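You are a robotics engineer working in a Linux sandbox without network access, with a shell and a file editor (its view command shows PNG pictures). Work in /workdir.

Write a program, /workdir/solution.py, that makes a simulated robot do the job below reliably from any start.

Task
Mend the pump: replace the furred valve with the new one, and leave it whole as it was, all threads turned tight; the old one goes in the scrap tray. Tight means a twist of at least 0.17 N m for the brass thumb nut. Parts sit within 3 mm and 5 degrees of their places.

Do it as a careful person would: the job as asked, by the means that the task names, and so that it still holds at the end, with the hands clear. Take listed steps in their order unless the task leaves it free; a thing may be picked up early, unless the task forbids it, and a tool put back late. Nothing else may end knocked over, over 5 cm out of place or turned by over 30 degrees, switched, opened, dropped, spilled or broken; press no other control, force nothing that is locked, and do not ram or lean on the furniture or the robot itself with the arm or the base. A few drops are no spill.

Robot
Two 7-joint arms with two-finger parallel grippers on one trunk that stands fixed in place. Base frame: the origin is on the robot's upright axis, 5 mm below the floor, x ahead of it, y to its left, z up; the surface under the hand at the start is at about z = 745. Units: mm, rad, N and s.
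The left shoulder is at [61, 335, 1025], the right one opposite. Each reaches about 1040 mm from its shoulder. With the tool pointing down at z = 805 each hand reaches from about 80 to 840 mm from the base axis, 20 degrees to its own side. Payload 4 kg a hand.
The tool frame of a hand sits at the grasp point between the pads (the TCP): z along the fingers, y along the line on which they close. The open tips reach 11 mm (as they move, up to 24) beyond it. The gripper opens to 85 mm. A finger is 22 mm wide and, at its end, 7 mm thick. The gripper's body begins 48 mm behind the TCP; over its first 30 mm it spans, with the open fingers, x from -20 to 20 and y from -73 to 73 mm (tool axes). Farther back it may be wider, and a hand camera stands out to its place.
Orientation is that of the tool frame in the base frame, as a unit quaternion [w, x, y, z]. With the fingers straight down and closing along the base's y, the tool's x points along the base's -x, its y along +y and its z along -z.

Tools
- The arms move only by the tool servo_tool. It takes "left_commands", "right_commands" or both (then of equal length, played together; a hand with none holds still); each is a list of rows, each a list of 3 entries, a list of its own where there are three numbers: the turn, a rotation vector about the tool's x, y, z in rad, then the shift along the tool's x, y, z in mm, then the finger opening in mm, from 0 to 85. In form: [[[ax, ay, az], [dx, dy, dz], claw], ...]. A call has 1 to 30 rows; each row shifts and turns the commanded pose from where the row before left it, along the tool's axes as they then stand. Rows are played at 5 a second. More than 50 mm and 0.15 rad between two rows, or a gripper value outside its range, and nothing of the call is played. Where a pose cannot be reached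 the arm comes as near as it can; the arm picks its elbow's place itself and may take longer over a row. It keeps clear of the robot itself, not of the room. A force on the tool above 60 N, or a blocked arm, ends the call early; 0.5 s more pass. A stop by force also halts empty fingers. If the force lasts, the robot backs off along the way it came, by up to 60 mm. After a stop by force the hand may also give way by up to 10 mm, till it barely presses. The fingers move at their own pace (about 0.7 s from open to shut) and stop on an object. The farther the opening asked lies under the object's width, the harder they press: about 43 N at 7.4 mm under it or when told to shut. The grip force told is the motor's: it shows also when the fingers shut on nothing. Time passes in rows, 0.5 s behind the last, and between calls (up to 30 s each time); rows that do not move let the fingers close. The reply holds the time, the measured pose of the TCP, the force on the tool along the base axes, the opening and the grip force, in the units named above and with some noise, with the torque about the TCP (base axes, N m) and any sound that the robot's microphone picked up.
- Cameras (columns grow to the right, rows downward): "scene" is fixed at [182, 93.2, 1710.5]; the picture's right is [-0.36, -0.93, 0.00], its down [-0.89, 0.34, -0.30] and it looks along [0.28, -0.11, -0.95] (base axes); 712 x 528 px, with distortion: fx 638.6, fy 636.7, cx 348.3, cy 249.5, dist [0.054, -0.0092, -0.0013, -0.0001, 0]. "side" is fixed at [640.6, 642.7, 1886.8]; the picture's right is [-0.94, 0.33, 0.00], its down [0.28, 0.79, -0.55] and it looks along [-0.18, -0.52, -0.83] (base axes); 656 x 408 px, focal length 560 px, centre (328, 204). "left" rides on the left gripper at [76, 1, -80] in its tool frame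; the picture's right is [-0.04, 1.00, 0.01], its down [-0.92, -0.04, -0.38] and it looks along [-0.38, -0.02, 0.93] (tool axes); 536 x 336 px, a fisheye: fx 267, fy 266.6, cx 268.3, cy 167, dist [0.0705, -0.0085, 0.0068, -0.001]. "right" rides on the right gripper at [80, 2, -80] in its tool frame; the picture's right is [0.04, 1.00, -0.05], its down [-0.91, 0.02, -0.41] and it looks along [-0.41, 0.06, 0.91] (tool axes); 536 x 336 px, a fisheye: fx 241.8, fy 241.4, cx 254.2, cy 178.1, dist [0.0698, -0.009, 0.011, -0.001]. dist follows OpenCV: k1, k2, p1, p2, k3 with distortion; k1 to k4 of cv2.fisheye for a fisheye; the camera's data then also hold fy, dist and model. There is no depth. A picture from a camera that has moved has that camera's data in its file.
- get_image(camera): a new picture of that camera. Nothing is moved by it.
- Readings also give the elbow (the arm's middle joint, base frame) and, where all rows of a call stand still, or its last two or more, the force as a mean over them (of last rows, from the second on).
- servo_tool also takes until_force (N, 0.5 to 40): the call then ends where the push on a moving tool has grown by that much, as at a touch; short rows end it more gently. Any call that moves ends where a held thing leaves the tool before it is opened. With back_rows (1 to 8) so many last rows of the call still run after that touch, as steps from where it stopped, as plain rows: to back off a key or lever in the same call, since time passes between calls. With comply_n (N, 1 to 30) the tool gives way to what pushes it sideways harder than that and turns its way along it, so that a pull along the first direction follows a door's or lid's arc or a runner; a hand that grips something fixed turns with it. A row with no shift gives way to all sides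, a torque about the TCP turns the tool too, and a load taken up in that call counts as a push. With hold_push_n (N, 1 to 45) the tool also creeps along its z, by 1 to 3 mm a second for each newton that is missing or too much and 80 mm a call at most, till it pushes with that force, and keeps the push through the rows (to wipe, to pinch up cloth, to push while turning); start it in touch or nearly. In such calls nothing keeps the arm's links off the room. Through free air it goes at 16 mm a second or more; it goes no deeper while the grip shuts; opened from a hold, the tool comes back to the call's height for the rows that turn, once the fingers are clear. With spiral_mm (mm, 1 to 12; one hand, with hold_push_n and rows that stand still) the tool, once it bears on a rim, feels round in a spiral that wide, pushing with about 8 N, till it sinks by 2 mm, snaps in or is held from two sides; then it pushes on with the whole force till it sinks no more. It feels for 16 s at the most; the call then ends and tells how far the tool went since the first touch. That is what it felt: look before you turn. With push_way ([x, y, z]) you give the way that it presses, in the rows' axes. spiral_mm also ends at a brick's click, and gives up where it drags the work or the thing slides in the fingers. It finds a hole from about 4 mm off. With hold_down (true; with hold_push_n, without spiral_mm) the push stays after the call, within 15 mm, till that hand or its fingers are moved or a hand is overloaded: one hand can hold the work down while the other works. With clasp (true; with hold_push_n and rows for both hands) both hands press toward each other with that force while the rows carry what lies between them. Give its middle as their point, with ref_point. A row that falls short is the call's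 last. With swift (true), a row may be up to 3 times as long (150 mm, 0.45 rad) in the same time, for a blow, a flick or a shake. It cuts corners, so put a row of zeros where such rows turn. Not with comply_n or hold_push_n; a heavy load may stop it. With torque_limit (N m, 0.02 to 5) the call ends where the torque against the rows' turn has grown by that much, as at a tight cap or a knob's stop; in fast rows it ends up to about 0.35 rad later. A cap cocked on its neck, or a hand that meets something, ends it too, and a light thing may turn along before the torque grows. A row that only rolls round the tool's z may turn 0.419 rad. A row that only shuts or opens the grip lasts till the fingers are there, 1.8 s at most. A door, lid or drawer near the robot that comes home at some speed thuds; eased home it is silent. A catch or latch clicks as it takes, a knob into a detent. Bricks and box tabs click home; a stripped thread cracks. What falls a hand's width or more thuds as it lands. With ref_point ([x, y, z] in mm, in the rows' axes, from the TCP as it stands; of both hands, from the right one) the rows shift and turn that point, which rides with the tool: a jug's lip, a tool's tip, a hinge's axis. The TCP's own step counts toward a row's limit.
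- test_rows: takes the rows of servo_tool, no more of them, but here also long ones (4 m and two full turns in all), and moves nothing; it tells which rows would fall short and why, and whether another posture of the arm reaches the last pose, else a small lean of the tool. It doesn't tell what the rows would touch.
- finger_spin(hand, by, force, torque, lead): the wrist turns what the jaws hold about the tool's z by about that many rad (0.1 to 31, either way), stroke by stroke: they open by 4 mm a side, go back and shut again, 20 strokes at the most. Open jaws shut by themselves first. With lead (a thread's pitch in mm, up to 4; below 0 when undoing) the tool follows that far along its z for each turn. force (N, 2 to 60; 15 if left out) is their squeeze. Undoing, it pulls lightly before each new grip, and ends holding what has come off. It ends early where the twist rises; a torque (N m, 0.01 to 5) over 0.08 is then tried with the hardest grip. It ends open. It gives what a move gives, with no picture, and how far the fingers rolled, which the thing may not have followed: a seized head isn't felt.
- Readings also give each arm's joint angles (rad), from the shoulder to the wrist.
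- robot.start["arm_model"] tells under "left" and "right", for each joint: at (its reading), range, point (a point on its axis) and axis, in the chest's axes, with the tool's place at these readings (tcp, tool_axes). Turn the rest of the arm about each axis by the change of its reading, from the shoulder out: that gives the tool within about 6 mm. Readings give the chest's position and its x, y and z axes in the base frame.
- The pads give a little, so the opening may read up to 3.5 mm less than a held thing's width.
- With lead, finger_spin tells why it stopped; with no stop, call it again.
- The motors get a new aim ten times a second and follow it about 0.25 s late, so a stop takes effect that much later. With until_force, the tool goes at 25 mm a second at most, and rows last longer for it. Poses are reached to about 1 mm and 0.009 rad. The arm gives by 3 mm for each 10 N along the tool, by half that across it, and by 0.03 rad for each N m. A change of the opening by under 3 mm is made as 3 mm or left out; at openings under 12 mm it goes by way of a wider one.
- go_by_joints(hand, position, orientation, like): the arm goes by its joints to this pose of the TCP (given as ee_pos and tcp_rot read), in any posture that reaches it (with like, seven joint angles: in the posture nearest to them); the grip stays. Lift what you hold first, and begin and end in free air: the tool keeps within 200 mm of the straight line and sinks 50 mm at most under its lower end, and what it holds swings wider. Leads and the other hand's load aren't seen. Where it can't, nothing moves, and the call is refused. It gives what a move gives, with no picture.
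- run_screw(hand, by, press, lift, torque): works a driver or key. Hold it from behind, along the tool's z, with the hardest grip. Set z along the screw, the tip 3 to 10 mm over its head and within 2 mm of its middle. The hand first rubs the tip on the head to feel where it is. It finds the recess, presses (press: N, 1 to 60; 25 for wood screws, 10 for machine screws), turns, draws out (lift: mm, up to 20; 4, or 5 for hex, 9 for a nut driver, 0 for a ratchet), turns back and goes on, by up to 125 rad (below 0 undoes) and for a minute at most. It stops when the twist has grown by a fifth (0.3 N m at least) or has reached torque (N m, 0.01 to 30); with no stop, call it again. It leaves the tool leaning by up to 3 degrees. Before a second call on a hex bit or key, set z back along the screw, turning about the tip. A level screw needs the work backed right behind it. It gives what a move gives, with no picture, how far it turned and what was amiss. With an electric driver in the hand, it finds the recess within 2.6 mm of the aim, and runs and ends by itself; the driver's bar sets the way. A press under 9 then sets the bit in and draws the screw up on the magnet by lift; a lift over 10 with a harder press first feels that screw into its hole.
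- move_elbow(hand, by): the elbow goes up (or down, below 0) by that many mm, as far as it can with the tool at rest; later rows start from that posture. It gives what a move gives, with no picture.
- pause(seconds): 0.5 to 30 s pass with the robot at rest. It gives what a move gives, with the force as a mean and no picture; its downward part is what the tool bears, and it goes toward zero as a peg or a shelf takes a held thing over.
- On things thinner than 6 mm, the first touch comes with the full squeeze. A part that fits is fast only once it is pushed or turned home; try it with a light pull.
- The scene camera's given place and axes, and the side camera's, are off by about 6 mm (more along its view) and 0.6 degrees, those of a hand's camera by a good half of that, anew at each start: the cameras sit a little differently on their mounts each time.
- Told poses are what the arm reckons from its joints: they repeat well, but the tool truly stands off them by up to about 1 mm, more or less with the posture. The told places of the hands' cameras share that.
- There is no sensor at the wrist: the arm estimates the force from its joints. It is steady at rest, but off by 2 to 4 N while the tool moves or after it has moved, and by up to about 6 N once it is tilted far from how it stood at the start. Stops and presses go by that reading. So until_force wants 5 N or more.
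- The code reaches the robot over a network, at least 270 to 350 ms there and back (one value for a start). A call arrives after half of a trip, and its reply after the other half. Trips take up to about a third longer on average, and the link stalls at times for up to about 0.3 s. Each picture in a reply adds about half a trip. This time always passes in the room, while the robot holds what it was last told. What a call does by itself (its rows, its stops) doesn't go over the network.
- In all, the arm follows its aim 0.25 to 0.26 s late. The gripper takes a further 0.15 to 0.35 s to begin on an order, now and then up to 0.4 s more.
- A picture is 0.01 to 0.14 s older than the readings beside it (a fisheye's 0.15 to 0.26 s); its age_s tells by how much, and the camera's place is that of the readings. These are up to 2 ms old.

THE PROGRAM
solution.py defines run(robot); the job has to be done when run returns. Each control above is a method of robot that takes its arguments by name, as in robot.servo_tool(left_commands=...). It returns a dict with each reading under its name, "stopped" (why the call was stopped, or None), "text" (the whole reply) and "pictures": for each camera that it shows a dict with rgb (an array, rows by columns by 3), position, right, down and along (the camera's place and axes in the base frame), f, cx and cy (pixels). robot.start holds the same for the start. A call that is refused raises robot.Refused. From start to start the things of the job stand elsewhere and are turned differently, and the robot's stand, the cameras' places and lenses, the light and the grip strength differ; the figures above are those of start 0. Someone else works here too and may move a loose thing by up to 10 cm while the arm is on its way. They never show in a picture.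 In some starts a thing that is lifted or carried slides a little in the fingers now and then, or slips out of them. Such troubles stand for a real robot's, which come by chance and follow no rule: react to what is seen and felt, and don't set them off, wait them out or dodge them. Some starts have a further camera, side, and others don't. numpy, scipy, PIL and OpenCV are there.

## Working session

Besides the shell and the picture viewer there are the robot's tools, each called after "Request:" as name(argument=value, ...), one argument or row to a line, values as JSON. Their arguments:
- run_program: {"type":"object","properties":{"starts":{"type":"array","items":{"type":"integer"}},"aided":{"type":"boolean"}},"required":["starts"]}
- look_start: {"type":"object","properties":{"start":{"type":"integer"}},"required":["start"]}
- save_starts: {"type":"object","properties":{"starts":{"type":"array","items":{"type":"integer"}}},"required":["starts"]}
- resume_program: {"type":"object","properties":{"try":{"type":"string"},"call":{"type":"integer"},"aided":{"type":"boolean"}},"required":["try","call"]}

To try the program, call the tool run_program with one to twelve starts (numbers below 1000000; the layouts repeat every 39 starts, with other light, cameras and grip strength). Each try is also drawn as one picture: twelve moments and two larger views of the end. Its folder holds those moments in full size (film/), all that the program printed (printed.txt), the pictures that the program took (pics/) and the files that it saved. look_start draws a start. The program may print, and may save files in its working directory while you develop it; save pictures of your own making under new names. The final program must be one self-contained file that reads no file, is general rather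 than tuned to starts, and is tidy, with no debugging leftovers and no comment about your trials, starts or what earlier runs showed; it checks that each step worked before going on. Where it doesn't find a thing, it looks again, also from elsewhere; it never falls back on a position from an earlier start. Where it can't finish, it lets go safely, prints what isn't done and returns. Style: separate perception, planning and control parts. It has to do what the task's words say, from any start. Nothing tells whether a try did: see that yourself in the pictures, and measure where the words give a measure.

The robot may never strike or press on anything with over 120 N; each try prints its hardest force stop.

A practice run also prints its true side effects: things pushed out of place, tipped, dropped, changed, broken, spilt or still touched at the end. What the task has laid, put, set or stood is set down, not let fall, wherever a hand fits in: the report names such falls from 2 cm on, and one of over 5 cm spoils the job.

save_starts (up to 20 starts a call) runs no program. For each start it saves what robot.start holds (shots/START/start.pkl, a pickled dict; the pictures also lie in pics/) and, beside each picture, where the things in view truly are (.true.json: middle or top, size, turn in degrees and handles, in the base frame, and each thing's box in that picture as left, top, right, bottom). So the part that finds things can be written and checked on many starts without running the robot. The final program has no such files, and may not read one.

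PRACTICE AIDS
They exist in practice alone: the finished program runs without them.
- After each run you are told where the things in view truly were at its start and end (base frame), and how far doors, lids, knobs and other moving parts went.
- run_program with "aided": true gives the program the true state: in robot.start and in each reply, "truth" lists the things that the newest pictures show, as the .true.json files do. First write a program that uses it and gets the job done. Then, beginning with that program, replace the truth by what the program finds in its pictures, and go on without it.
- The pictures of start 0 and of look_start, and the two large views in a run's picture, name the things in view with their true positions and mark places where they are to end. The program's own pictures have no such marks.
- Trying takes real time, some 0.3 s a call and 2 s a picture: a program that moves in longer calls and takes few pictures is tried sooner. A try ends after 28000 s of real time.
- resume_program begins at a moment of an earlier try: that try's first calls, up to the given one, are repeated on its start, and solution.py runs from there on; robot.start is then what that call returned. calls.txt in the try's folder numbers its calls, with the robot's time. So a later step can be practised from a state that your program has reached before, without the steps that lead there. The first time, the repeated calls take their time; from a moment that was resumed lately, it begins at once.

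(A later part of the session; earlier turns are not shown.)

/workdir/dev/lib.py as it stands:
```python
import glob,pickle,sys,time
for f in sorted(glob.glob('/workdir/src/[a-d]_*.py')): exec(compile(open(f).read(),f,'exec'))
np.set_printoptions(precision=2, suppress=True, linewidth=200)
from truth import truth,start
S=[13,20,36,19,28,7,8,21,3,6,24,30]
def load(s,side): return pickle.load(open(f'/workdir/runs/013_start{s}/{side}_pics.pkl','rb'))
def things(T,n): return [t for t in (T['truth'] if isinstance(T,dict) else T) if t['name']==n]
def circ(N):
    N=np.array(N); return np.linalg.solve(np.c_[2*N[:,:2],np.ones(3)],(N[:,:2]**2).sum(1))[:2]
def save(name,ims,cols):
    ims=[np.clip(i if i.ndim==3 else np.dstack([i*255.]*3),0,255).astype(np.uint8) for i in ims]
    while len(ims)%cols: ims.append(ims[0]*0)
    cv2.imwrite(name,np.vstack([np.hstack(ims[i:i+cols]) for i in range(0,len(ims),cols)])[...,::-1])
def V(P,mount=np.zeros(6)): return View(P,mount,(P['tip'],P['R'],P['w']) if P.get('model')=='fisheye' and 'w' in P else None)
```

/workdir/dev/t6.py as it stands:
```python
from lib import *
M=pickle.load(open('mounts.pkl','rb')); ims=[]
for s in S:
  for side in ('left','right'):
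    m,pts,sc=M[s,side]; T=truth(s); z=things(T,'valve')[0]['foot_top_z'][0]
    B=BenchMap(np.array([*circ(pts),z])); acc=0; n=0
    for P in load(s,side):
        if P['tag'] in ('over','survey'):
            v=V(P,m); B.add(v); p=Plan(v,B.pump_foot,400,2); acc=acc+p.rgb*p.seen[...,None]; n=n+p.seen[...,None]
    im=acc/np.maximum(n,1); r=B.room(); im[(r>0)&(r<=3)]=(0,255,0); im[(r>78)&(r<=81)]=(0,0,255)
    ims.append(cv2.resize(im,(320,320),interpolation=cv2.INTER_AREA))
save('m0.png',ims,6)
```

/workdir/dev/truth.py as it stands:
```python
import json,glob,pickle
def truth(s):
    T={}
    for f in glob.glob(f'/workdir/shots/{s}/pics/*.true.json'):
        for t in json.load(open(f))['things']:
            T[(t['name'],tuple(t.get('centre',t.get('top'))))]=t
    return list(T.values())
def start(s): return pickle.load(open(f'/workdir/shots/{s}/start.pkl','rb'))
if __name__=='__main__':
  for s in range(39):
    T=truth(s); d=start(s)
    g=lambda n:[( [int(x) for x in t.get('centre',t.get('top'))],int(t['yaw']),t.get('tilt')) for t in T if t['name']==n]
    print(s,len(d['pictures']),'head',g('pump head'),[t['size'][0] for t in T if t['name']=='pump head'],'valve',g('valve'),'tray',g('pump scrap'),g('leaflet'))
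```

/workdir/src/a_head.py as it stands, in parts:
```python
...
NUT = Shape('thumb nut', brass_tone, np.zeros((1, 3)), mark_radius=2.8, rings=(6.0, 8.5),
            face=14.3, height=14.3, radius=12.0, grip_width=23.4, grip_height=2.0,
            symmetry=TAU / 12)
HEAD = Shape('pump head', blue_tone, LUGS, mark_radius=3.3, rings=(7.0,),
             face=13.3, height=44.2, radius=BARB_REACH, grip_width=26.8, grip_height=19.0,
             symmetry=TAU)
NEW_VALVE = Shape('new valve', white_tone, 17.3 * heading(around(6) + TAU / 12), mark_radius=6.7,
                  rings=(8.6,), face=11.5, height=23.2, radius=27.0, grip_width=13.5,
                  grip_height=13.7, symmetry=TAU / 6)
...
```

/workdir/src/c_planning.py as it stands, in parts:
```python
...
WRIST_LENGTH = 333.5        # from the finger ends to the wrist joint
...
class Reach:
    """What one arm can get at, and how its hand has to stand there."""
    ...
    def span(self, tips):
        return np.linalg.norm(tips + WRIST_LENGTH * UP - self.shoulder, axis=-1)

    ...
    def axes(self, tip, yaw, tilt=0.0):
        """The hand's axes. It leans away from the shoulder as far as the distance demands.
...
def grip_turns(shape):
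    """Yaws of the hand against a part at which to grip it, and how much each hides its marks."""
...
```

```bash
        for yaw, dislike in zip(yaws, np.zeros(len(yaws)) if dislikes is None else dislikes):
            twist = wrap(yaw - middle)
            axes = reach.axes(tip, yaw)
            cost = (4 * max(0, 20 - self.clearance(tip, axes, opening)) + dislike + abs(twist)
                    + 0.2 * self.overhang(tip, axes, opening) + 100 * max(0, abs(twist) - YAW_RANGE))
            options.append((cost, middle + twist))
        return min(options)[::-1]

    def parking_spot(self, radius, reaches):
        """A place on bare bench for a thing of this radius: near the pump, with room for the hand."""
        points = self.bench.points
        room = self.room
        for column in self.columns:
            room = np.minimum(room, apart(points, column) - column[2])
        spare = room - max(radius, 30)
        from_pump = apart(points, self.bench.centre)
        cost = 2 * np.maximum(0, 25 - spare) + 0.25 * abs(from_pump - 165)
        cost += 10 * sum(reach.shortfall(points + 2 * KNOB_HEIGHT * UP) for reach in reaches)
        cost[(spare < 3) | (from_pump < 125)] = np.inf
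        if not np.isfinite(cost.min()):
            raise Trouble('there is no free place on the bench')
        return points[np.unravel_index(np.argmin(cost), cost.shape)]


def grip_turns(shape):
    """Yaws of the hand against a part at which to grip it, and how much each hides its marks."""
    turns = around(12)
    facing = -heading(turns) @ shape.marks.T / (np.linalg.norm(shape.marks[0]) + 1e-9)
    second_best = np.sort(facing, 1)[:, -min(2, len(shape.marks))]
    return turns, 30 * (second_best.max() - second_best)


EOF
cat > src/d_control.py <<'EOF'
# ---------------------------------------------------------------------------
# Control
# ---------------------------------------------------------------------------

SHUT, OPEN = 0.0, 85.0
GRIP_PLAY = 10.0            # how much wider than a part the fingers open
TOUCH_FORCE = 5.0
STROKE = math.radians(300)  # a whole number of the nut's flats
TIGHT_TORQUE = 0.3
ATTEMPTS = 6


@dataclass
class Leg:
    """One straight piece of a hand's way. What is left out stays as it is."""
    to: Optional[np.ndarray] = None
    rise: float = 0.0
    yaw: Optional[float] = None
    opening: Optional[float] = None
    pace: float = 40.0      # mm a row
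    roll: float = 0.13      # rad a row


class Hand:
    """Moves one hand and reads its senses."""

    def __init__(self, robot, side):
        self.robot, self.side, self.reach = robot, side, Reach(side)
        self.reply = robot.start
        self.opening = min(OPEN, self.width)
        self.mount = np.zeros(6)
        self.pump = None
        self.held = None
        self.adopt_pose()

    def reading(self, name):
        return np.array(self.reply[f'{self.side}_{name}'], float)

    @property
    def width(self):
        return float(self.reading('gripper_width'))

    @property
    def axes(self):
        return Rotation.from_quat(np.roll(self.reading('tcp_rot'), -1)).as_matrix()

    @property
    def tip(self):
        return self.reading('ee_pos') + TIP_LENGTH * self.axes[:, 2]

    @property
    def yaw(self):
        turn = self.axes @ POINTING_DOWN
        yaw = math.atan2(turn[1, 0] - turn[0, 1], turn[0, 0] + turn[1, 1])
        by_wrist = self.reach.middle_yaw(self.tip) - self.reach.sign * self.reading('joint angles')[6]
        return by_wrist + wrap(yaw - by_wrist)

    def adopt_pose(self):
        """Take the measured pose as the commanded one, from which the next rows count."""
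        self.aim, self.aim_axes = self.reading('ee_pos'), self.axes
        self.goal, self.goal_yaw = self.tip, self.yaw

    def waypoints(self, legs):
        tip, yaw, opening = self.goal, self.goal_yaw, self.opening
        for leg in legs:
            shift = (0 if leg.to is None else leg.to - tip) + leg.rise * UP
            turn = 0 if leg.yaw is None else leg.yaw - yaw
            opening = opening if leg.opening is None else leg.opening
            count = math.ceil(max(np.linalg.norm(shift) / leg.pace, abs(turn) / leg.roll))
            if count == 0:
                yield None, None, opening
            for row in range(1, count + 1):
                yield tip + shift * row / count, yaw + turn * row / count, opening
            tip, yaw = tip + shift, yaw + turn

    def row_to(self, tip, yaw, opening):
        self.opening = opening
        if tip is None:
            return [[0.0] * 3, [0.0] * 3, float(opening)]
        axes = self.reach.axes(tip, yaw)
        aim = tip - TIP_LENGTH * axes[:, 2]
        turn = Rotation.from_matrix(self.aim_axes.T @ axes).as_rotvec()
        shift = (aim - self.aim) @ self.aim_axes
        self.aim, self.aim_axes, self.goal, self.goal_yaw = aim, axes, tip, yaw
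        return [turn.tolist(), shift.tolist(), float(opening)]

    def move(self, *legs, bound=False, **stop):
        """Play the legs; tell whether the stop that was asked for ended them.

        A bound hand is held off its commanded pose by what it grips or presses on.
        """
        waypoints = list(self.waypoints(legs))
        for first in range(0, len(waypoints), 30):
            rows = [self.row_to(*waypoint) for waypoint in waypoints[first:first + 30]]
            self.reply = self.robot.servo_tool(**{f'{self.side}_commands': rows}, **stop)
            why = self.reply['stopped'] or ''
            if 'until_force' in stop and 'asked' in why:
                self.aim[2] = self.reading('ee_pos')[2]
                self.goal = at_height(self.goal, self.tip[2])
                return True
            if why:
                self.adopt_pose()
                if 'asked' in why:
                    return True
                raise Trouble(why)
        if not bound:
            self.settle()
        return False

    def settle(self):
        """Wait for a free hand to arrive, and keep the reckoning of its commanded pose true."""
        if np.linalg.norm(self.aim - self.reading('ee_pos')) > 1.2:
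            rows = [self.row_to(None, None, self.opening)] * 3
            self.reply = self.robot.servo_tool(**{f'{self.side}_commands': rows})
        shift = self.reading('ee_pos') - self.aim
        turn = Rotation.from_matrix(self.aim_axes.T @ self.axes).as_rotvec()
        gain = 0.35 if np.linalg.norm(shift) < 1.2 else 1.0
        self.aim, self.aim_axes = self.aim + gain * shift, self.aim_axes @ rotation(gain * turn)

    def travel(self, tip, yaw=None, opening=None):
        """Go to a place above everything, rising first."""
        if yaw is None:
            middle = self.reach.middle_yaw(tip)
            yaw = np.clip(self.goal_yaw, middle - YAW_RANGE, middle + YAW_RANGE)
        rise = min(tip[2], self.travel_height) - self.goal[2]
        legs = [Leg(rise=rise, pace=30)] if rise > 1 else []
        self.move(*legs, Leg(to=tip, yaw=yaw, opening=opening, pace=30 if self.held else 38))

    @property
    def travel_height(self):
        if self.pump is None:
            return ROUGH_BENCH[2] + KNOB_HEIGHT + 50
        return self.pump.level(KNOB_HEIGHT) + 18

    def hover(self, point, yaw=None, opening=None, higher=0.0):
        self.travel(at_height(point, self.travel_height + higher), yaw, opening)

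    def lower(self, z, pace=5.0, force=TOUCH_FORCE):
        """Go down to this height, or till something is in the way; tell whether it was.

        The force reading wanders, so an early stop counts only if it comes again at once.
        """
        stopped_at = math.inf
        while self.move(Leg(to=at_height(self.goal, z), pace=pace), until_force=force):
            if self.tip[2] > stopped_at - 1:
                return True
            stopped_at = self.tip[2]
        return False

    def feel(self, expected, slack, force=TOUCH_FORCE):
        """Go down till the hand bears on something; tell by how much that is too high."""
        floor = at_height(self.goal, expected - slack - 5)
        stopped_at = math.inf
        while self.move(Leg(to=floor, pace=1.5), until_force=force, bound=True):
            if self.tip[2] < expected + slack or self.tip[2] > stopped_at - 1:
                return self.tip[2] - expected
            stopped_at = self.tip[2]
        raise Trouble('nothing was felt under the hand')

    def grip(self, part):
        self.move(Leg(opening=SHUT), bound=True)
        if abs(self.width - part.shape.grip_width) > 3.5:
            self.release()
            raise Trouble(f'the fingers missed the {part.shape.name}')
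        self.held = part

    def check_hold(self):
        """Notice when the part in the hand has gone; it lies somewhere below."""
        part = self.held
        if part and self.width < 0.6 * part.shape.grip_width:
            self.held = None
            raise Dropped(f'the {part.shape.name} slipped out of the fingers')

    def release(self):
        self.move(Leg(opening=min(OPEN, self.width + GRIP_PLAY)))
        self.held = None

    def look(self):
        picture = self.robot.get_image(camera=self.side)['pictures'][self.side]
        return View(picture, self.mount, (self.tip, self.axes, self.width))

    def unfold(self):
        """Bring a shoulder that is bent over backward into the posture with the longer reach."""
        joints = self.reading('joint angles')
        if joints[1] >= 0:
            return
        like = [wrap(joints[0] + math.pi), -joints[1], wrap(joints[2] + math.pi), *joints[3:]]
        try:
            self.reply = self.robot.go_by_joints(
                hand=self.side, position=self.reading('ee_pos').tolist(),
                orientation=self.reading('tcp_rot').tolist(), like=[float(angle) for angle in like])
        except self.robot.Refused:
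            return
        self.adopt_pose()

    def rest(self):
        if np.linalg.norm(self.goal - self.reach.rest) > 5:
            self.travel(self.reach.rest)


class Job:
    """The steps of the repair. Each can be begun again after a mishap."""

    def __init__(self, robot):
        self.robot = robot
        self.hands = [Hand(robot, 'left'), Hand(robot, 'right')]
        self.hand = self.hands[0]
        self.bench = None
        self.tray = None
        self.nuts = []
        self.head = self.old_valve = self.new_valve = None
        self.blocked = []   # columns where something unseen stood in the way

    def steps(self):
        studs = range(len(LUGS))
        return [
            ('find and measure the pump', self.measure_pump),
            ('find the new valve and the scrap tray', self.find_supplies),
            *((f'take off thumb nut {i + 1}', lambda i=i: self.remove_nut(i)) for i in studs),
            ('take off the pump head', self.remove_head),
            ('put the furred valve in the scrap tray', self.scrap_old_valve),
            ('fit the new valve', self.fit_new_valve),
            ('fit the pump head', self.fit_head),
            *((f'screw on thumb nut {i + 1}', lambda i=i: self.fit_nut(i)) for i in studs),
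            ('check that the furred valve is still in the tray', self.scrap_old_valve),
        ]

    def attempt(self, step):
        for attempts_left in reversed(range(ATTEMPTS)):
            try:
                return step()
            except Trouble as trouble:
                print(f'Setback: {trouble}.')
                if not attempts_left:
                    raise
                self.free_hand()

    # Sharing the work between the hands

    @property
    def pump(self):
        return self.hand.pump

    @property
    def other_hand(self):
        return self.hands[self.hand is self.hands[0]]

    def use(self, hand):
        if hand is self.hand:
            return
        known = self.pump
        self.hand.rest()
        self.hand = hand
        if hand.pump is None:
            hand.pump = known
            _, tops = self.survey(known.nut_tops, dict(enumerate(known.nut_tops[:, 2])))
            axis, yaw, _ = fit_lugs(tops)
            hand.pump = Pump(at_height(axis, known.foot[2]), yaw, known.scale, tops)

    def hand_for(self, points):
        """The hand at work, unless the other one gets at these places clearly better."""
        own, other = (hand.reach.shortfall(points).max() for hand in (self.hand, self.other_hand))
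        return self.other_hand if other < own - 1 else self.hand

    def surroundings(self, but=None):
        columns = self.pump.columns(self.head.fitted) + self.blocked
        for part in (*self.nuts, self.head, self.old_valve, self.new_valve):
            if not part.fitted and part is not but:
                columns += part.columns()
        return Surroundings(self.bench, columns)

    # Finding things

    def fixed_views(self):
        return [View(self.robot.get_image(camera=name)['pictures'][name])
                for name in self.robot.start['pictures'] if name not in ('left', 'right')]

    def rough_pump(self):
        """The pump's place within a centimetre or two: where most cameras agree."""
        def rounds():
            yield [View(picture) for picture in self.robot.start['pictures'].values()]
            for hand in self.hands:
                hand.rest()
            yield self.fixed_views()
            for hand in self.hands:
                for x in (450, 600):
                    place = np.array([x, 120 * hand.reach.sign, hand.reach.rest[2]])
                    hand.travel(place, hand.reach.nearest_yaw(place, 0.0), OPEN)
                    yield [hand.look()]
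                hand.rest()

        for views in rounds():
            sightings = [pose for view in views for pose in find_pump(view, ROUGH_BENCH, 450)]
            while sightings:
                group = max(([other for other in sightings if apart(pose.foot, other.foot) < 40]
                             for pose in sightings), key=lambda poses: sum(p.score for p in poses))
                sightings = [pose for pose in sightings if all(pose is not p for p in group)]
                yield np.median([pose.foot for pose in group], 0)

    def survey(self, tops, felt):
        """Look at the nuts from all round, to measure them and the hand's own camera."""
        hand, axis = self.hand, tops.mean(0)
        middle = hand.reach.middle_yaw(axis)
        way = math.copysign(1, hand.goal_yaw - middle)
        rays = []
        for twist, height, back, aside in SURVEY:
            yaw = middle + way * twist
            hand.travel(tops.mean(0) + rotation(yaw * UP) @ [-back, aside, height], yaw, OPEN)
            view = hand.look()
            rays += [Ray(view, index, point) for index, top in enumerate(tops)
                     if view.sees(top) and (point := centre_mark(view, NUT, top, 14)) is not None]
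            if rays:
                hand.mount, tops = calibrate(rays, tops, felt)
        counts = np.bincount([ray.index for ray in rays], minlength=len(tops))
        if counts.min() < 3 or typical_miss(rays, tops) > 1:
            raise Trouble('the thumb nuts could not be measured')
        return rays, tops

    def touch_top(self, point, slack):
        """The height of what is at about this point, by the shut fingers."""
        self.hand.hover(point, opening=SHUT)
        self.hand.move(Leg(to=point + (slack + 3) * UP, pace=15))
        return point[2] + self.hand.feel(point[2], slack)

    def measure_pump(self):
        for hand in self.hands:
            hand.unfold()
        for foot in self.rough_pump():
            self.hand = min(self.hands, key=lambda hand: hand.reach.span(foot))
            self.other_hand.rest()
            yaw = self.hand.reach.nearest_yaw(foot, 0.0)
            self.hand.travel(foot + 250 * UP - 20 * heading(yaw), yaw, OPEN)
            sightings = find_pump(self.hand.look(), foot, 130)
            if sightings:
                break
        else:
            raise Trouble('no pump is in sight')
        hand, pose = self.hand, sightings[0]
        rays, tops = self.survey(HEAD.marks_at(pose.foot + (BODY_HEIGHT + NUT.face) * UP, pose.yaw), {})
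        axis, yaw, scale = fit_lugs(tops)
        felt = self.touch_top(tops[1], 12)
        hand.mount, tops = calibrate(rays, tops, {1: felt})
        axis, yaw, scale = fit_lugs(tops)
        foot = at_height(axis, tops[:, 2].min() - scale * (PLATE_HEIGHT + NUT.face))
        hand.pump = Pump(foot, yaw, scale, tops)
        knob = self.touch_top(self.pump.on_axis(KNOB_HEIGHT), 4)
        views = list(dict.fromkeys(ray.view for ray in rays))
        self.bench = BenchMap(foot)
        for view in views:
            self.bench.add(view)
        spot = Surroundings(self.bench, self.pump.columns(True)).parking_spot(0, [hand.reach])
        hand.hover(spot, hand.reach.nearest_yaw(spot, bearing(foot - spot)))
        bench = self.touch_top(spot, 6)
        hand.pump = Pump(at_height(axis, bench), yaw, (knob - bench) / KNOB_HEIGHT, tops)
        if abs(self.pump.scale - scale) > 0.03:
            raise Trouble('the size of the pump as felt is not the one seen')
        self.take_stock(views)

    def take_stock(self, views):
        """List the parts, with first guesses for the places of those that lie about."""
        pump = self.pump

        def part(shape, height):
            return Part(shape.scaled(pump.scale), Pose(pump.on_axis(height), pump.yaw))

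        def clearest(find):
            poses = [pose for view in views for pose in find(view)]
            return max(poses, key=lambda pose: pose.score, default=Pose(pump.foot, 0.0))

        self.nuts = [part(NUT, PLATE_HEIGHT) for _ in LUGS]
        self.head = part(HEAD, BODY_HEIGHT)
        self.old_valve = part(OLD_VALVE, SEAT_HEIGHT)
        shape = NEW_VALVE.scaled(pump.scale)
        self.new_valve = Part(shape, clearest(lambda view: find_parts(view, shape, pump.foot, 300)), False)
        self.tray = clearest(lambda view: find_tray(view, pump.foot, 250))

    def find_supplies(self):
        """Make sure of both before anything is taken apart."""
        if not self.new_valve.pose.score:
            self.locate(self.new_valve)
        if not self.tray.score:
            self.locate_tray()

    def search(self, place, higher):
        """Views of the bench: at the place, then round it, then round the pump."""
        hand = self.hand
        hand.hover(place, higher=higher)
        yield hand.look()
        outline = self.bench.outline()
        ring = self.pump.foot + 200 * heading(around(6))
        for station in (place, self.pump.foot, *sorted(ring, key=lambda p: apart(p, place))):
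            if self.bench.value(outline, station)[0] and hand.reach.shortfall(station) < 40:
                middle = hand.reach.middle_yaw(station)
                for twist in math.copysign(1, hand.goal_yaw - middle) * np.array([2.3, 0.8, -0.8, -2.3]):
                    hand.hover(station, middle + twist, higher=max(higher, 60))
                    yield hand.look()

    def locate_tray(self):
        for view in self.search(self.tray.foot, 110):
            sightings = find_tray(view, at_height(self.tray.foot, self.pump.foot[2]), 200)
            if sightings:
                self.tray = sightings[0]
                return view
        raise Trouble('the scrap tray is not to be seen')

    def locate(self, part):
        """Find a loose part, wherever it has got to, and measure its pose."""
        others = [nut.pose.foot for nut in self.nuts if nut is not part and not nut.fitted]
        outline = self.bench.outline()
        for view in self.search(part.pose.foot, 30):
            sightings = find_parts(view, part.shape, at_height(view.position, self.pump.foot[2]), 260)
            sightings = [pose for pose in sightings if self.bench.value(outline, pose.foot)[0]
                         and all(apart(pose.foot, other) > 15 for other in others)]
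            for guess in sorted(sightings, key=lambda pose: apart(pose.foot, part.pose.foot))[:3]:
                pose = self.measure(part.shape, guess)
                if pose:
                    if len(part.shape.marks) == 1:
                        pose.yaw = part.pose.yaw
                    part.pose = pose
                    return
        raise Trouble(f'the {part.shape.name} is not to be seen')

    def measure(self, shape, guess):
        """The pose of a part near the guess, from two views, or None if they disagree."""
        hand, rays = self.hand, []
        yaw = hand.reach.nearest_yaw(guess.foot, bearing(self.pump.foot - guess.foot))
        for aside in (45, -45):
            hand.hover(guess.foot + aside * heading(yaw + math.pi / 2), yaw)
            view = hand.look()
            sightings = find_parts(view, shape, guess.foot, 12)
            if not sightings:
                return None
            seen = sightings[0]
            seen.yaw = guess.yaw + wrap(seen.yaw - guess.yaw, shape.symmetry)
            rays += (measure_marks(view, shape, seen.foot, seen.yaw, 3)
                     or [Ray(view, *mark) for mark in enumerate(shape.marks_at(seen.foot, seen.yaw))])
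        pose, miss = fit_pose(rays, shape, guess, (20, 20))
        return pose if miss < 1.5 and -5 < pose.foot[2] - guess.foot[2] < 20 else None

    # Handling loose parts

    def pick_up(self, part):
        self.use(self.hand_for(part.pose.foot))
        self.locate(part)
        if self.hand_for(part.pose.foot) is not self.hand:
            return self.pick_up(part)
        hand, shape, pose = self.hand, part.shape, part.pose
        opening = shape.grip_width + GRIP_PLAY + 4
        turns, dislikes = grip_turns(shape)
        yaw, _ = self.surroundings(but=part).stance(
            hand.reach, pose.foot + shape.grip_height * UP, opening, pose.yaw + turns, dislikes)
        hand.hover(pose.foot, yaw, opening)
        hand.move(Leg(to=pose.foot + (shape.height + 25) * UP, pace=25))
        if abs(pose.foot[2] - self.pump.foot[2]) < 2:
            pose.foot = at_height(pose.foot, self.pump.foot[2])
        view = hand.look()
        if not any(apart(seen.foot, pose.foot) < 5 for seen in find_parts(view, shape, pose.foot, 5)):
            raise Trouble(f'the {shape.name} has been moved')
        rays = measure_marks(view, shape, pose.foot, pose.yaw, 4)
        if rays:
            part.pose = pose = fit_pose(rays, shape, pose, (3, 0.3))[0]
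        hand.move(Leg(to=pose.foot + (shape.height + 4) * UP, pace=12))
        if hand.lower(pose.foot[2] + shape.grip_height):
            if hand.tip[2] > pose.foot[2] + shape.grip_height + 3:
                raise Trouble(f'something is in the way at the {shape.name}')
            hand.move(Leg(rise=2))
        hand.grip(part)
        self.turn_in_hand = wrap(pose.yaw - hand.yaw, shape.symmetry)
        hand.move(Leg(rise=8, pace=4))
        hand.check_hold()

    def fetch(self, part, destination):
        """Pick a part up with a hand that can take it to its destination."""
        self.pick_up(part)
        hand = self.hand_for(destination)
        if hand is not self.hand:
            self.park(self.hands)
            self.use(hand)
            self.pick_up(part)

    def set_down(self, foot, yaw):
        """Put the held part down there and let go, unless it meets something higher."""
        hand = self.hand
        part, shape = hand.held, hand.held.shape
        hand.hover(foot, yaw)
        hand.move(Leg(to=foot + (shape.grip_height + 50) * UP, pace=25))
        hand.check_hold()
        height = foot[2] + shape.grip_height
        if hand.lower(height + 11) or hand.feel(height, 3) > 10:
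            return False
        hand.check_hold()
        part.pose = Pose(at_height(hand.tip, foot[2]), hand.yaw + self.turn_in_hand)
        hand.release()
        hand.move(Leg(rise=shape.height, pace=15))
        return True

    def park(self, hands=None):
        """Set the held part down on free bench, in reach of these hands."""
        hand, part = self.hand, self.hand.held
        reaches = [each.reach for each in hands or [hand]]
        looked_at = None
        for _ in range(2 * ATTEMPTS):
            around_it = self.surroundings(but=part)
            if self.head.fitted:
                kept = around_it.parking_spot(self.head.shape.radius, reaches)
                around_it.columns = np.vstack([around_it.columns, *Part(self.head.shape, Pose(kept, 0)).columns()])
            spot = at_height(around_it.parking_spot(part.shape.radius, reaches), self.pump.foot[2])
            yaw, _ = around_it.stance(hand.reach, spot + part.shape.grip_height * UP,
                                      part.shape.grip_width + GRIP_PLAY, around(24))
            if looked_at is None or apart(looked_at, spot) > 25:
                hand.hover(spot + 55 * heading(yaw), yaw)
                hand.check_hold()
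                self.bench.add(hand.look(), [(hand.tip - 10 * UP, part.shape.radius + 12)])
                looked_at = spot
            elif self.set_down(spot, yaw):
                return
            else:
                self.blocked.append((*spot[:2], 30, spot[2], hand.tip[2]))
        raise Trouble(f'no place was found for the {part.shape.name}')

    def free_hand(self):
        """After a mishap: leave what the hand holds where it is safe, and rise clear."""
        hand, part = self.hand, self.hand.held
        try:
            hand.move(Leg(), Leg(), bound=True)
            hand.check_hold()
            if hand.held and not part.fitted:
                self.park()
            elif hand.opening == SHUT and hand.width > 3:
                hand.release()
        except Trouble:
            hand.move(Leg(), Leg(), bound=True)
            if hand.held and hand.width > 0.6 * part.shape.grip_width:
                raise
            hand.held = None
        hand.hover(hand.goal)

    def pose_in_hand(self):
        """How the held part sits in the fingers now, by the hand's camera."""
        hand, shape = self.hand, self.hand.held.shape
        guess = Pose(hand.tip - shape.grip_height * UP, hand.yaw + self.turn_in_hand)
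        rays = measure_marks(hand.look(), shape, guess.foot, guess.yaw, 5 + 0.1 * shape.radius)
        pose = fit_pose(rays, shape, guess, (0.5, 3))[0] if rays else None
        if not pose or np.linalg.norm(pose.foot - guess.foot) > 2 or pose.tilt > 0.06:
            raise Trouble(f'the {shape.name} has shifted in the fingers')
        self.turn_in_hand = pose.yaw - hand.yaw
        return pose

    def insert(self, height, drop, force):
        """Lower the held valve or head into the pump, in line with it, and press it home."""
        hand, part, pump = self.hand, self.hand.held, self.pump
        tip = pump.on_axis(height) + part.shape.grip_height * UP
        middle = hand.reach.middle_yaw(tip)
        hand.hover(tip, middle + wrap(pump.yaw - self.turn_in_hand - middle, part.shape.symmetry))
        hand.move(Leg(to=tip + (drop + 8) * UP, pace=10))
        hand.check_hold()
        pose = self.pose_in_hand()
        hand.move(Leg(to=hand.goal + at_height(tip - pose.foot, 0),
                      yaw=hand.goal_yaw + wrap(pump.yaw - pose.yaw, part.shape.symmetry)))
        if hand.feel(tip[2], 2, force) > 2:
            raise Trouble(f'the {part.shape.name} did not go home')
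        hand.check_hold()
        part.fitted, part.pose = True, Pose(pump.on_axis(height), pump.yaw)
        hand.release()
        hand.hover(tip)

    def extract(self, part, height):
        """Lift the head or a valve out of the pump."""
        self.use(self.hand_for(self.pump.on_axis(KNOB_HEIGHT)))
        hand, pump, shape = self.hand, self.pump, part.shape
        foot = pump.on_axis(height)
        middle = hand.reach.middle_yaw(foot)
        hand.hover(foot, middle + wrap(pump.yaw - middle, TAU / 3), shape.grip_width + GRIP_PLAY)
        hand.move(Leg(to=foot + (shape.height + 4) * UP, pace=15))
        if hand.lower(foot[2] + shape.grip_height):
            hand.move(Leg(rise=1))
        hand.grip(part)
        self.turn_in_hand = wrap(pump.yaw - hand.yaw, shape.symmetry)
        if hand.move(Leg(rise=26, pace=4), until_force=20):
            raise Trouble(f'the {shape.name} does not come out')
        hand.check_hold()
        part.fitted = False

    # Threads

    def take_hold_of_nut(self, index, foot_z, twist):
        hand, shape = self.hand, self.nuts[index].shape
        foot = at_height(self.pump.nut_tops[index], foot_z)
        hand.hover(foot, hand.reach.middle_yaw(foot) + twist, shape.grip_width + GRIP_PLAY)
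        hand.move(Leg(to=foot + (shape.height + 4) * UP, pace=15))
        if hand.lower(foot_z + shape.grip_height):
            hand.move(Leg(rise=shape.grip_height))
        hand.grip(self.nuts[index])

    def nut_is_caught(self):
        """Pull lightly at the gripped nut; on its thread it holds the hand back."""
        hand, start = self.hand, self.hand.goal
        before = hand.tip[2]
        hand.move(Leg(rise=4, pace=4), Leg(), bound=True)
        caught = hand.tip[2] < max(before, start[2]) + 2.5
        if caught:
            hand.move(Leg(to=start), bound=True)
        return caught

    def grip_anew(self, turn):
        """Let go of the nut on its thread, turn the wrist back and take it again."""
        hand = self.hand
        hand.move(Leg(opening=hand.held.shape.grip_width + GRIP_PLAY),
                  Leg(yaw=hand.goal_yaw + turn, roll=0.4))
        hand.grip(hand.held)

    def unscrew(self, index, foot_z):
        hand, nut = self.hand, self.nuts[index]
        lead = THREAD_PITCH * STROKE / TAU
        self.take_hold_of_nut(index, foot_z, -STROKE / 2)
        for _ in range(math.ceil(1.8 * THREAD_LENGTH / lead)):
            hand.move(Leg(rise=lead, yaw=hand.goal_yaw + STROKE, roll=0.4), bound=True)
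            self.pump.nut_tops[index, 2] += lead
            if not self.nut_is_caught():
                hand.move(Leg(rise=12, pace=4))
                hand.check_hold()
                nut.fitted, nut.pose = False, Pose(hand.tip, hand.yaw)
                self.turn_in_hand = 0.0
                return
            self.grip_anew(-STROKE)
        raise Trouble('a thumb nut does not come off')

    def start_thread(self, index):
        hand, nut, pump = self.hand, self.nuts[index], self.pump
        tip = at_height(pump.nut_tops[index],
                        pump.level(PLATE_HEIGHT + THREAD_LENGTH) + nut.shape.grip_height)
        hand.hover(tip, hand.reach.middle_yaw(tip) + STROKE / 2)
        hand.move(Leg(to=tip + 10 * UP, pace=15))
        hand.check_hold()
        self.pose_in_hand()
        if hand.feel(tip[2], 3) > 4:
            raise Trouble('the thumb nut does not sit on its stud')
        hand.move(Leg(rise=-1), Leg(rise=-THREAD_PITCH, yaw=hand.goal_yaw - STROKE, roll=0.3),
                  Leg(rise=1), bound=True)
        if not self.nut_is_caught():
            raise Trouble('the thumb nut has not caught its thread')
        nut.fitted = True

    def run_down(self):
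        """Turn the gripped nut down till it bears."""
        hand, pump = self.hand, self.pump
        lead = THREAD_PITCH * STROKE / TAU
        lowest = pump.level(PLATE_HEIGHT) + hand.held.shape.grip_height
        tip = hand.goal
        first_yaw = hand.reach.middle_yaw(tip) + STROKE / 2
        for _ in range(math.ceil(1.5 * THREAD_LENGTH / lead)):
            self.grip_anew(first_yaw - hand.goal_yaw)
            tip = at_height(tip, max(lowest, tip[2] - lead))
            if hand.move(Leg(to=tip, yaw=first_yaw - STROKE, roll=0.3), bound=True,
                         torque_limit=0.8 * TIGHT_TORQUE):
                hand.move(Leg(opening=hand.held.shape.grip_width + GRIP_PLAY), Leg(to=tip))
                self.grip_anew(first_yaw - STROKE / 3 - hand.goal_yaw)
                if hand.move(Leg(yaw=hand.goal_yaw - 1.0, roll=0.04), bound=True,
                             torque_limit=TIGHT_TORQUE):
                    hand.move(Leg(yaw=hand.goal_yaw - 0.08, roll=0.04), bound=True)
                    return
        raise Trouble('a thumb nut does not come tight')

    # The steps

    def remove_nut(self, index):
        nut = self.nuts[index]
        if nut.fitted:
            self.use(self.hand_for(self.pump.nut_tops[index]))
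            self.unscrew(index, self.pump.nut_tops[index, 2] - nut.shape.height)
        else:
            self.pick_up(nut)
        self.park()

    def remove_head(self):
        if self.head.fitted:
            self.extract(self.head, BODY_HEIGHT)
        else:
            self.pick_up(self.head)
        self.park()

    def in_tray(self, part):
        self.use(self.hand_for(self.tray.foot))
        self.locate(part)
        self.locate_tray()
        offset = (part.pose.foot - self.tray.foot) @ rotation(self.tray.yaw * UP)
        return np.all(abs(offset[:2]) < np.flip(TRAY_SIZE) / 2 - 0.7 * part.shape.radius)

    def scrap_old_valve(self):
        valve = self.old_valve
        if valve.fitted:
            self.extract(valve, SEAT_HEIGHT)
            if self.hand_for(self.tray.foot) is not self.hand:
                self.park(self.hands)
                self.use(self.other_hand)
                self.pick_up(valve)
        elif self.in_tray(valve):
            return
        else:
            self.fetch(valve, self.tray.foot)
        self.locate_tray()
        floor = at_height(self.tray.foot, self.pump.foot[2] + TRAY_FLOOR)
        yaw, _ = self.surroundings(but=valve).stance(
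            self.hand.reach, floor + valve.shape.grip_height * UP,
            valve.shape.grip_width + GRIP_PLAY, around(24))
        if not self.set_down(floor, yaw) or not self.in_tray(valve):
            raise Trouble('the furred valve is not in the tray')

    def fit_new_valve(self):
        valve = self.new_valve
        if valve.fitted:
            self.extract(valve, SEAT_HEIGHT)
        else:
            self.fetch(valve, self.pump.on_axis(KNOB_HEIGHT))
        self.insert(SEAT_HEIGHT, BODY_HEIGHT - SEAT_HEIGHT, 12)
        pose = self.measure(valve.shape, valve.pose)
        if (not pose or np.linalg.norm(pose.foot - valve.pose.foot) > 2.5
                or max(pose.tilt, abs(pose.yaw - valve.pose.yaw)) > math.radians(3.5)):
            raise Trouble('the new valve does not sit right')

    def fit_head(self):
        if self.head.fitted:
            self.extract(self.head, BODY_HEIGHT)
        else:
            self.fetch(self.head, self.pump.on_axis(KNOB_HEIGHT))
        self.insert(BODY_HEIGHT, STUD_HEIGHT - BODY_HEIGHT, 8)
        knob = self.pump.on_axis(KNOB_HEIGHT)
        if abs(self.touch_top(knob, 3) - knob[2]) > 2:
            raise Trouble('the pump head does not sit right')

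    def fit_nut(self, index):
        nut = self.nuts[index]
        top = at_height(self.pump.nut_tops[index], self.pump.level(PLATE_HEIGHT + NUT.height))
        if nut.fitted:
            self.take_hold_of_nut(index, self.touch_top(top + 4 * UP, 6) - nut.shape.height, 0.0)
        else:
            self.fetch(nut, top)
            self.start_thread(index)
        self.run_down()
        self.hand.release()
        felt = self.touch_top(top + 3 * UP, 6)
        if felt > top[2] + 1.8:
            self.unscrew(index, felt - nut.shape.height)
            raise Trouble('a thumb nut jammed before it was down')

    def withdraw(self):
        """Let go safely and take the hands clear."""
        hand = self.hand
        if hand.held:
            try:
                self.free_hand()
            except Trouble:
                hand.lower(self.pump.foot[2])
                hand.release()
        hand.rest()


SURVEY = ((2.6, 110, 20, 0), (1.75, 40, 0, 25), (0.9, 110, 30, 0), (0.0, 40, 25, -20),
          (-0.9, 110, 30, 0), (-1.75, 40, -15, 0), (-2.6, 50, 20, 25))


def run(robot):
    job = Job(robot)
    steps = job.steps()
    try:
        while steps:
            job.attempt(steps[0][1])
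            steps.pop(0)
    except (Trouble, robot.Refused) as trouble:
        job.hand.adopt_pose()
        print(f'Gave up: {trouble}.')
    job.withdraw()
    print('Not done: ' + '; '.join(name for name, _ in steps) + '.' if steps else 'The pump is mended.')
EOF
cat > dev/shim.py <<'EOF'


# ---- development shim (never in the final file)
import pickle as _pk, time as _t, traceback as _tb
np.set_printoptions(precision=1, suppress=True, linewidth=250)
_log=open('log.txt','w'); _depth=[0]; _n=[0]; _calls=[0]; _clock=[0]
def _w(*a): print('%4d %6.1f'%(_calls[0],_clock[0]),' '*_depth[0],*a,file=_log,flush=True)
def _f(x):
    if isinstance(x,Part): return x.shape.name
    if isinstance(x,Shape): return x.name
    if isinstance(x,Pose): return 'Pose(%s yaw %.1f tilt %.1f s%.2f)'%(x.foot,np.degrees(x.yaw),np.degrees(x.tilt),x.score)
    if isinstance(x,(float,np.floating)): return '%.2f'%x
    if isinstance(x,(list,tuple)): return '['+' '.join(map(_f,x[:4]))+']'
    if isinstance(x,(View,Ray)): return type(x).__name__
    if isinstance(x,Hand): return x.side
    return ' '.join(str(x).split())[:150]
def _trace(cls,name):
    f=getattr(cls,name)
    def g(self,*a,**k):
        _w('>',name,*map(_f,a)); _depth[0]+=1
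        try: r=f(self,*a,**k)
        except Exception as e: _depth[0]-=1; _w('!',name,repr(e)[:200]); raise
        _depth[0]-=1
        if r is not None: _w('<',name,_f(r))
        return r
    setattr(cls,name,g)
import inspect as _in
for _c in [c for c in list(globals().values()) if _in.isclass(c) and c.__name__ in ('Job','Finder','Handler','Workshop','Threads')]:
    for _k,_v in list(vars(_c).items()):
        if _in.isfunction(_v) and not _in.isgeneratorfunction(_v) and _k not in ('__init__','steps','attempt','hand_for','surroundings'): _trace(_c,_k)
for _k in ('feel','lower'): _trace(Hand,_k)
_fp=fit_pose
def fit_pose(rays,shape,guess,spread):
    r=_fp(rays,shape,guess,spread); _w('  fit',shape.name,len(rays),'rays d',r[0].foot-guess.foot,'dyaw %.1f'%np.degrees(r[0].yaw-guess.yaw),_f(r)); return r
_look=Hand.look
def _look2(self):
    r=self.robot.get_image(camera=self.side); P=r['pictures'][self.side]
    v=View(P,self.mount,(self.tip,self.axes,self.width))
    Q={k:x for k,x in P.items() if k!='rgb'}; Q.update(png=cv2.imencode('.png',P['rgb'])[1],tip=self.tip,R=self.axes,w=self.width,mount=self.mount,truth=r.get('truth'),tag=_in.stack()[1].function,held=_f(self.held),pump=self.pump and vars(self.pump))
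    with open('views.pkl','ab') as f: _pk.dump(Q,f)
    T=[t for t in r.get('truth') or [] if t['name'] in('brass thumb nut','valve','furred valve','pump head') and apart(t['centre'],self.tip)<(20 if self.held else 60)]
    _w('  PIC',_n[0],Q['tag'],[(t['name'][:7],t['centre'],t['yaw'],t['tilt']) for t in T] if Q['tag']!='survey' else ''); _n[0]+=1
    return v
Hand.look=_look2
class _Robot:
    def __init__(s,r): s.r=r; s.start=r.start; s.Refused=r.Refused
    def __getattr__(s,name):
        def g(**k):
            _calls[0]+=1
            try: r=getattr(s.r,name)(**k)
            except Exception as e: _w('REFUSED',name,e,str(k)[:1500]); raise
            if name=='servo_tool':
                d='left' if 'left_commands' in k else 'right'; _clock[0]=r['clock']; q=r[d+'_tcp_rot']
                R=Rotation.from_quat(np.roll(q,-1)).as_matrix(); m=R@POINTING_DOWN
                notes=[l[:110] for l in r['text'].split('\n') if l and not l.startswith(('left_','right_','chest','clock','left joints','right joints'))]
                _w('   .',d[0],len(k[d+'_commands']),np.array(r[d+'_ee_pos'])+24*R[:,2],'y%.0f l%.1f'%(np.degrees(math.atan2(m[1,0]-m[0,1],m[0,0]+m[1,1])),np.degrees(math.acos(min(1,-R[2,2])))),'F',np.array(r[d+'_ft_force']),'T',r[d+'_torque'][2],'w',r[d+'_gripper_width'],'g',r[d+'_grasp_force'],*notes)
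            return r
        return g
_run=run
def run(robot):
    t=_t.time()
    try: _run(_Robot(robot))
    except Exception: print(_tb.format_exc()[-1200:]); _w(_tb.format_exc())
    print('real %.0f s, clock %.0f, calls %d'%(_t.time()-t,_clock[0],_calls[0]))
EOF
cat > dev/build.sh <<'EOF'
cd /workdir; cat src/a_*.py src/b_*.py src/c_*.py src/d_*.py > solution.py
if [ "$1" != final ]; then cat dev/shim.py $@ >> solution.py; fi
python3 -c "import solution"; python3 -m pyflakes solution.py 2>/dev/null; wc -l solution.py
EOF
sh dev/build.sh; cd dev; sed -i '/^for s in S:/{x;s/^/x/;/xx/{x;Q};x}' t6.py; python3 t6.py
```

```text
1464 solution.pyTraceback (most recent call last):
  File "/workdir/dev/t6.py", line 9, in <module>
    v=V(P,m); B.add(v); p=Plan(v,B.pump_foot,400,2); acc=acc+p.rgb*p.seen[...,None]; n=n+p.seen[...,None]
                                 ^^^^^^^^^^^
AttributeError: 'BenchMap' object has no attribute 'pump_foot'
```

View /workdir/dev/m0.png

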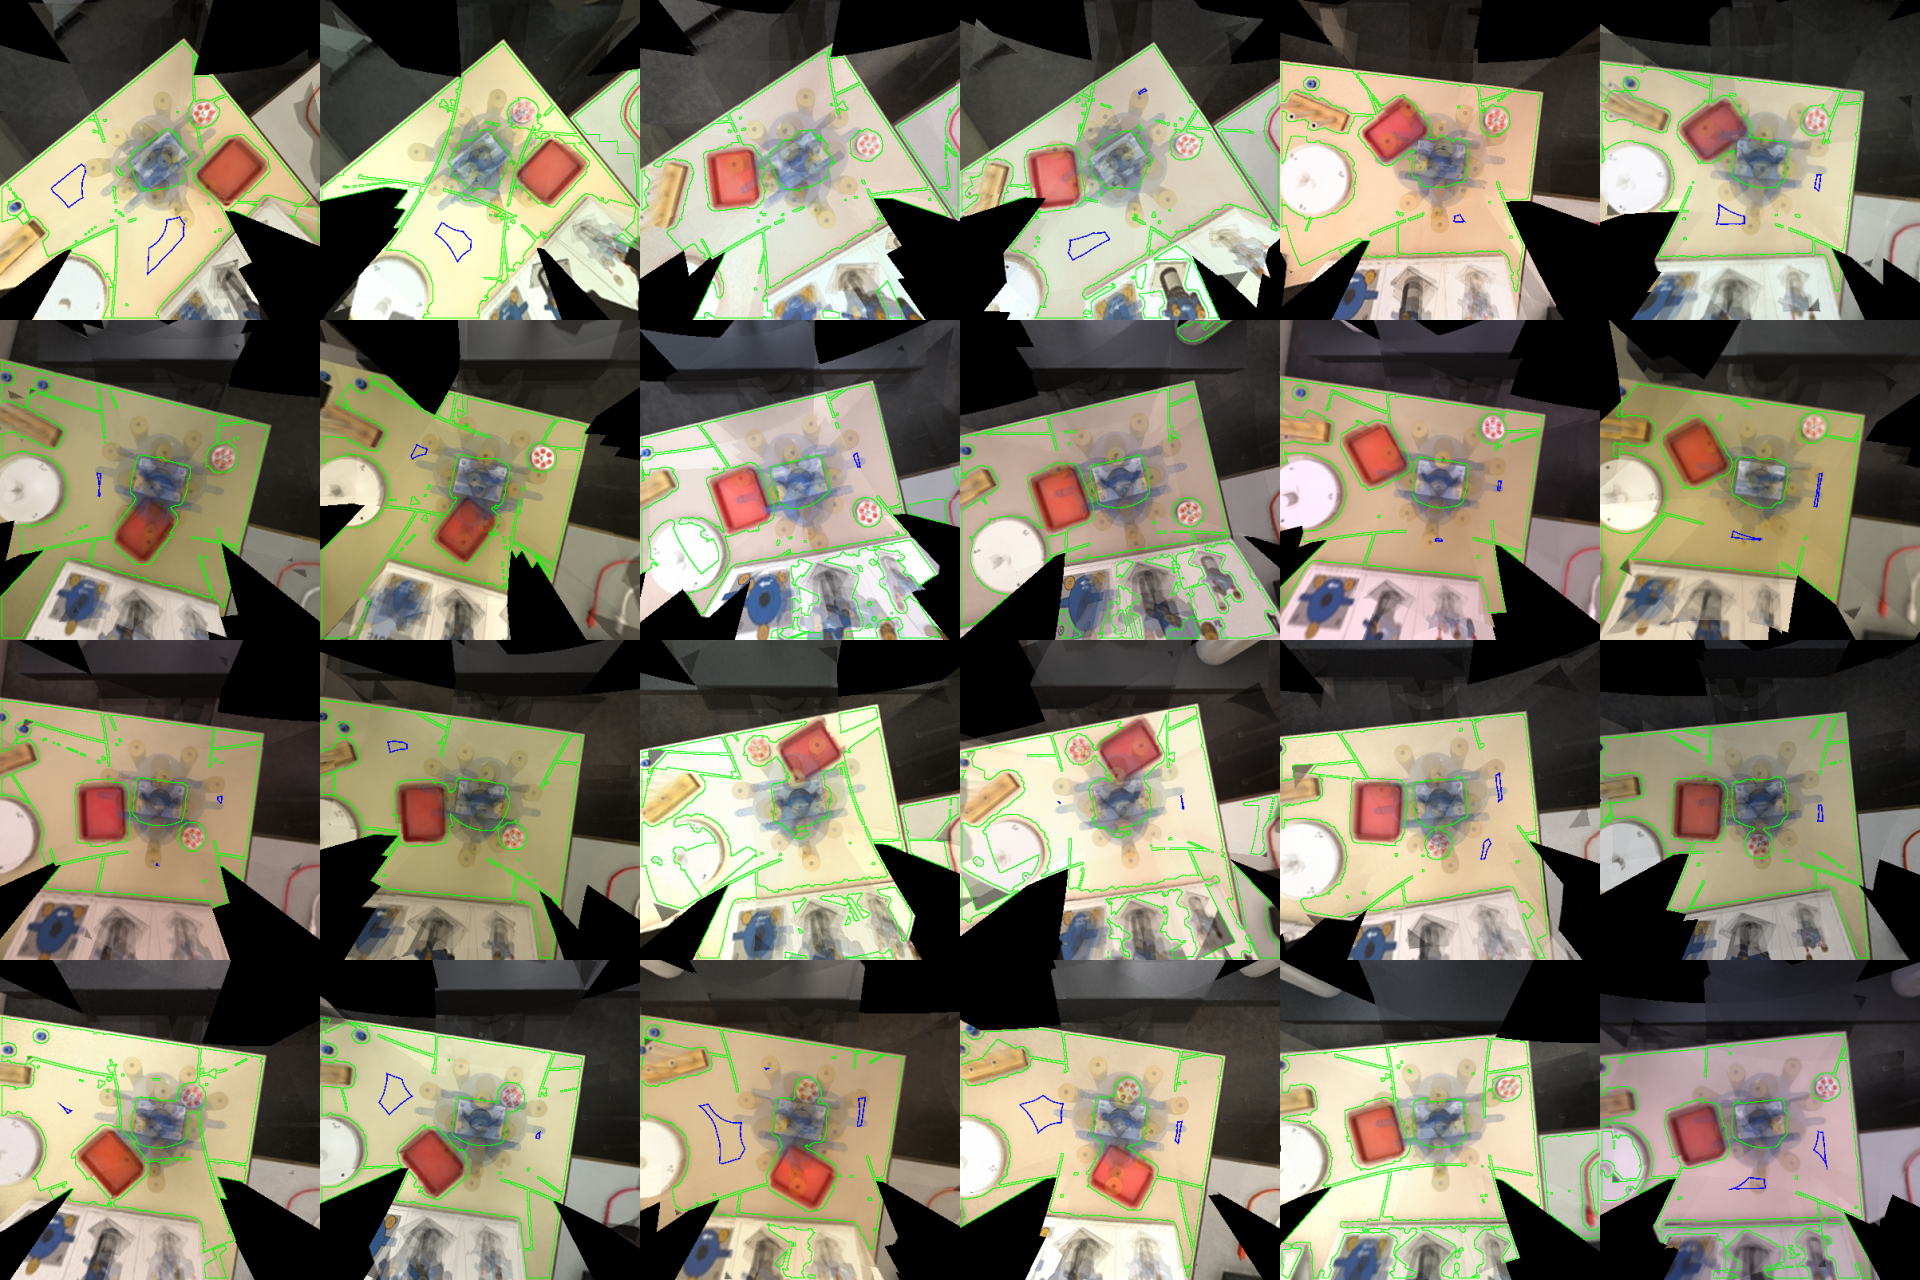

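```bash
cd /workdir/dev; sed -i 's/B.pump_foot/B.centre/; s/(320,320)/(230,230)/' t6.py; python3 t6.py && python3 - <<'EOF'
from lib import *
r=Reach('left')
for p in ([673,-100,860],[700,-100,900],[500,0,800]):
    p=np.array(p,float); A=r.axes(p,1.0); print(r.span(p),np.linalg.norm(p-WRIST_LENGTH*A[:,2]-r.shoulder),np.degrees(np.arccos(-A[2,2])))
A=r.axes(p,0,0.3); print(-A[:,2], A[:,0])
for sh in (NUT,HEAD,NEW_VALVE): print(grip_turns(sh)[1])
EOF
```

```text
767.5032573220781 730.9999999999999 6.366223857060234
798.731650806452 731.0000000000001 11.824085429009536
560.5999018908227 560.5999018908227 0.0
[-0.3  -0.    0.96] [-0.96  0.   -0.3 ]
[0. 0. 0. 0. 0. 0. 0. 0. 0. 0. 0. 0.]
[ 0.   14.29 29.71 18.47  7.23 22.65 36.94 22.65  7.23 18.47 29.71 14.29]
[ 0.   10.98  0.   10.98  0.   10.98  0.   10.98  0.   10.98  0.   10.98]
```

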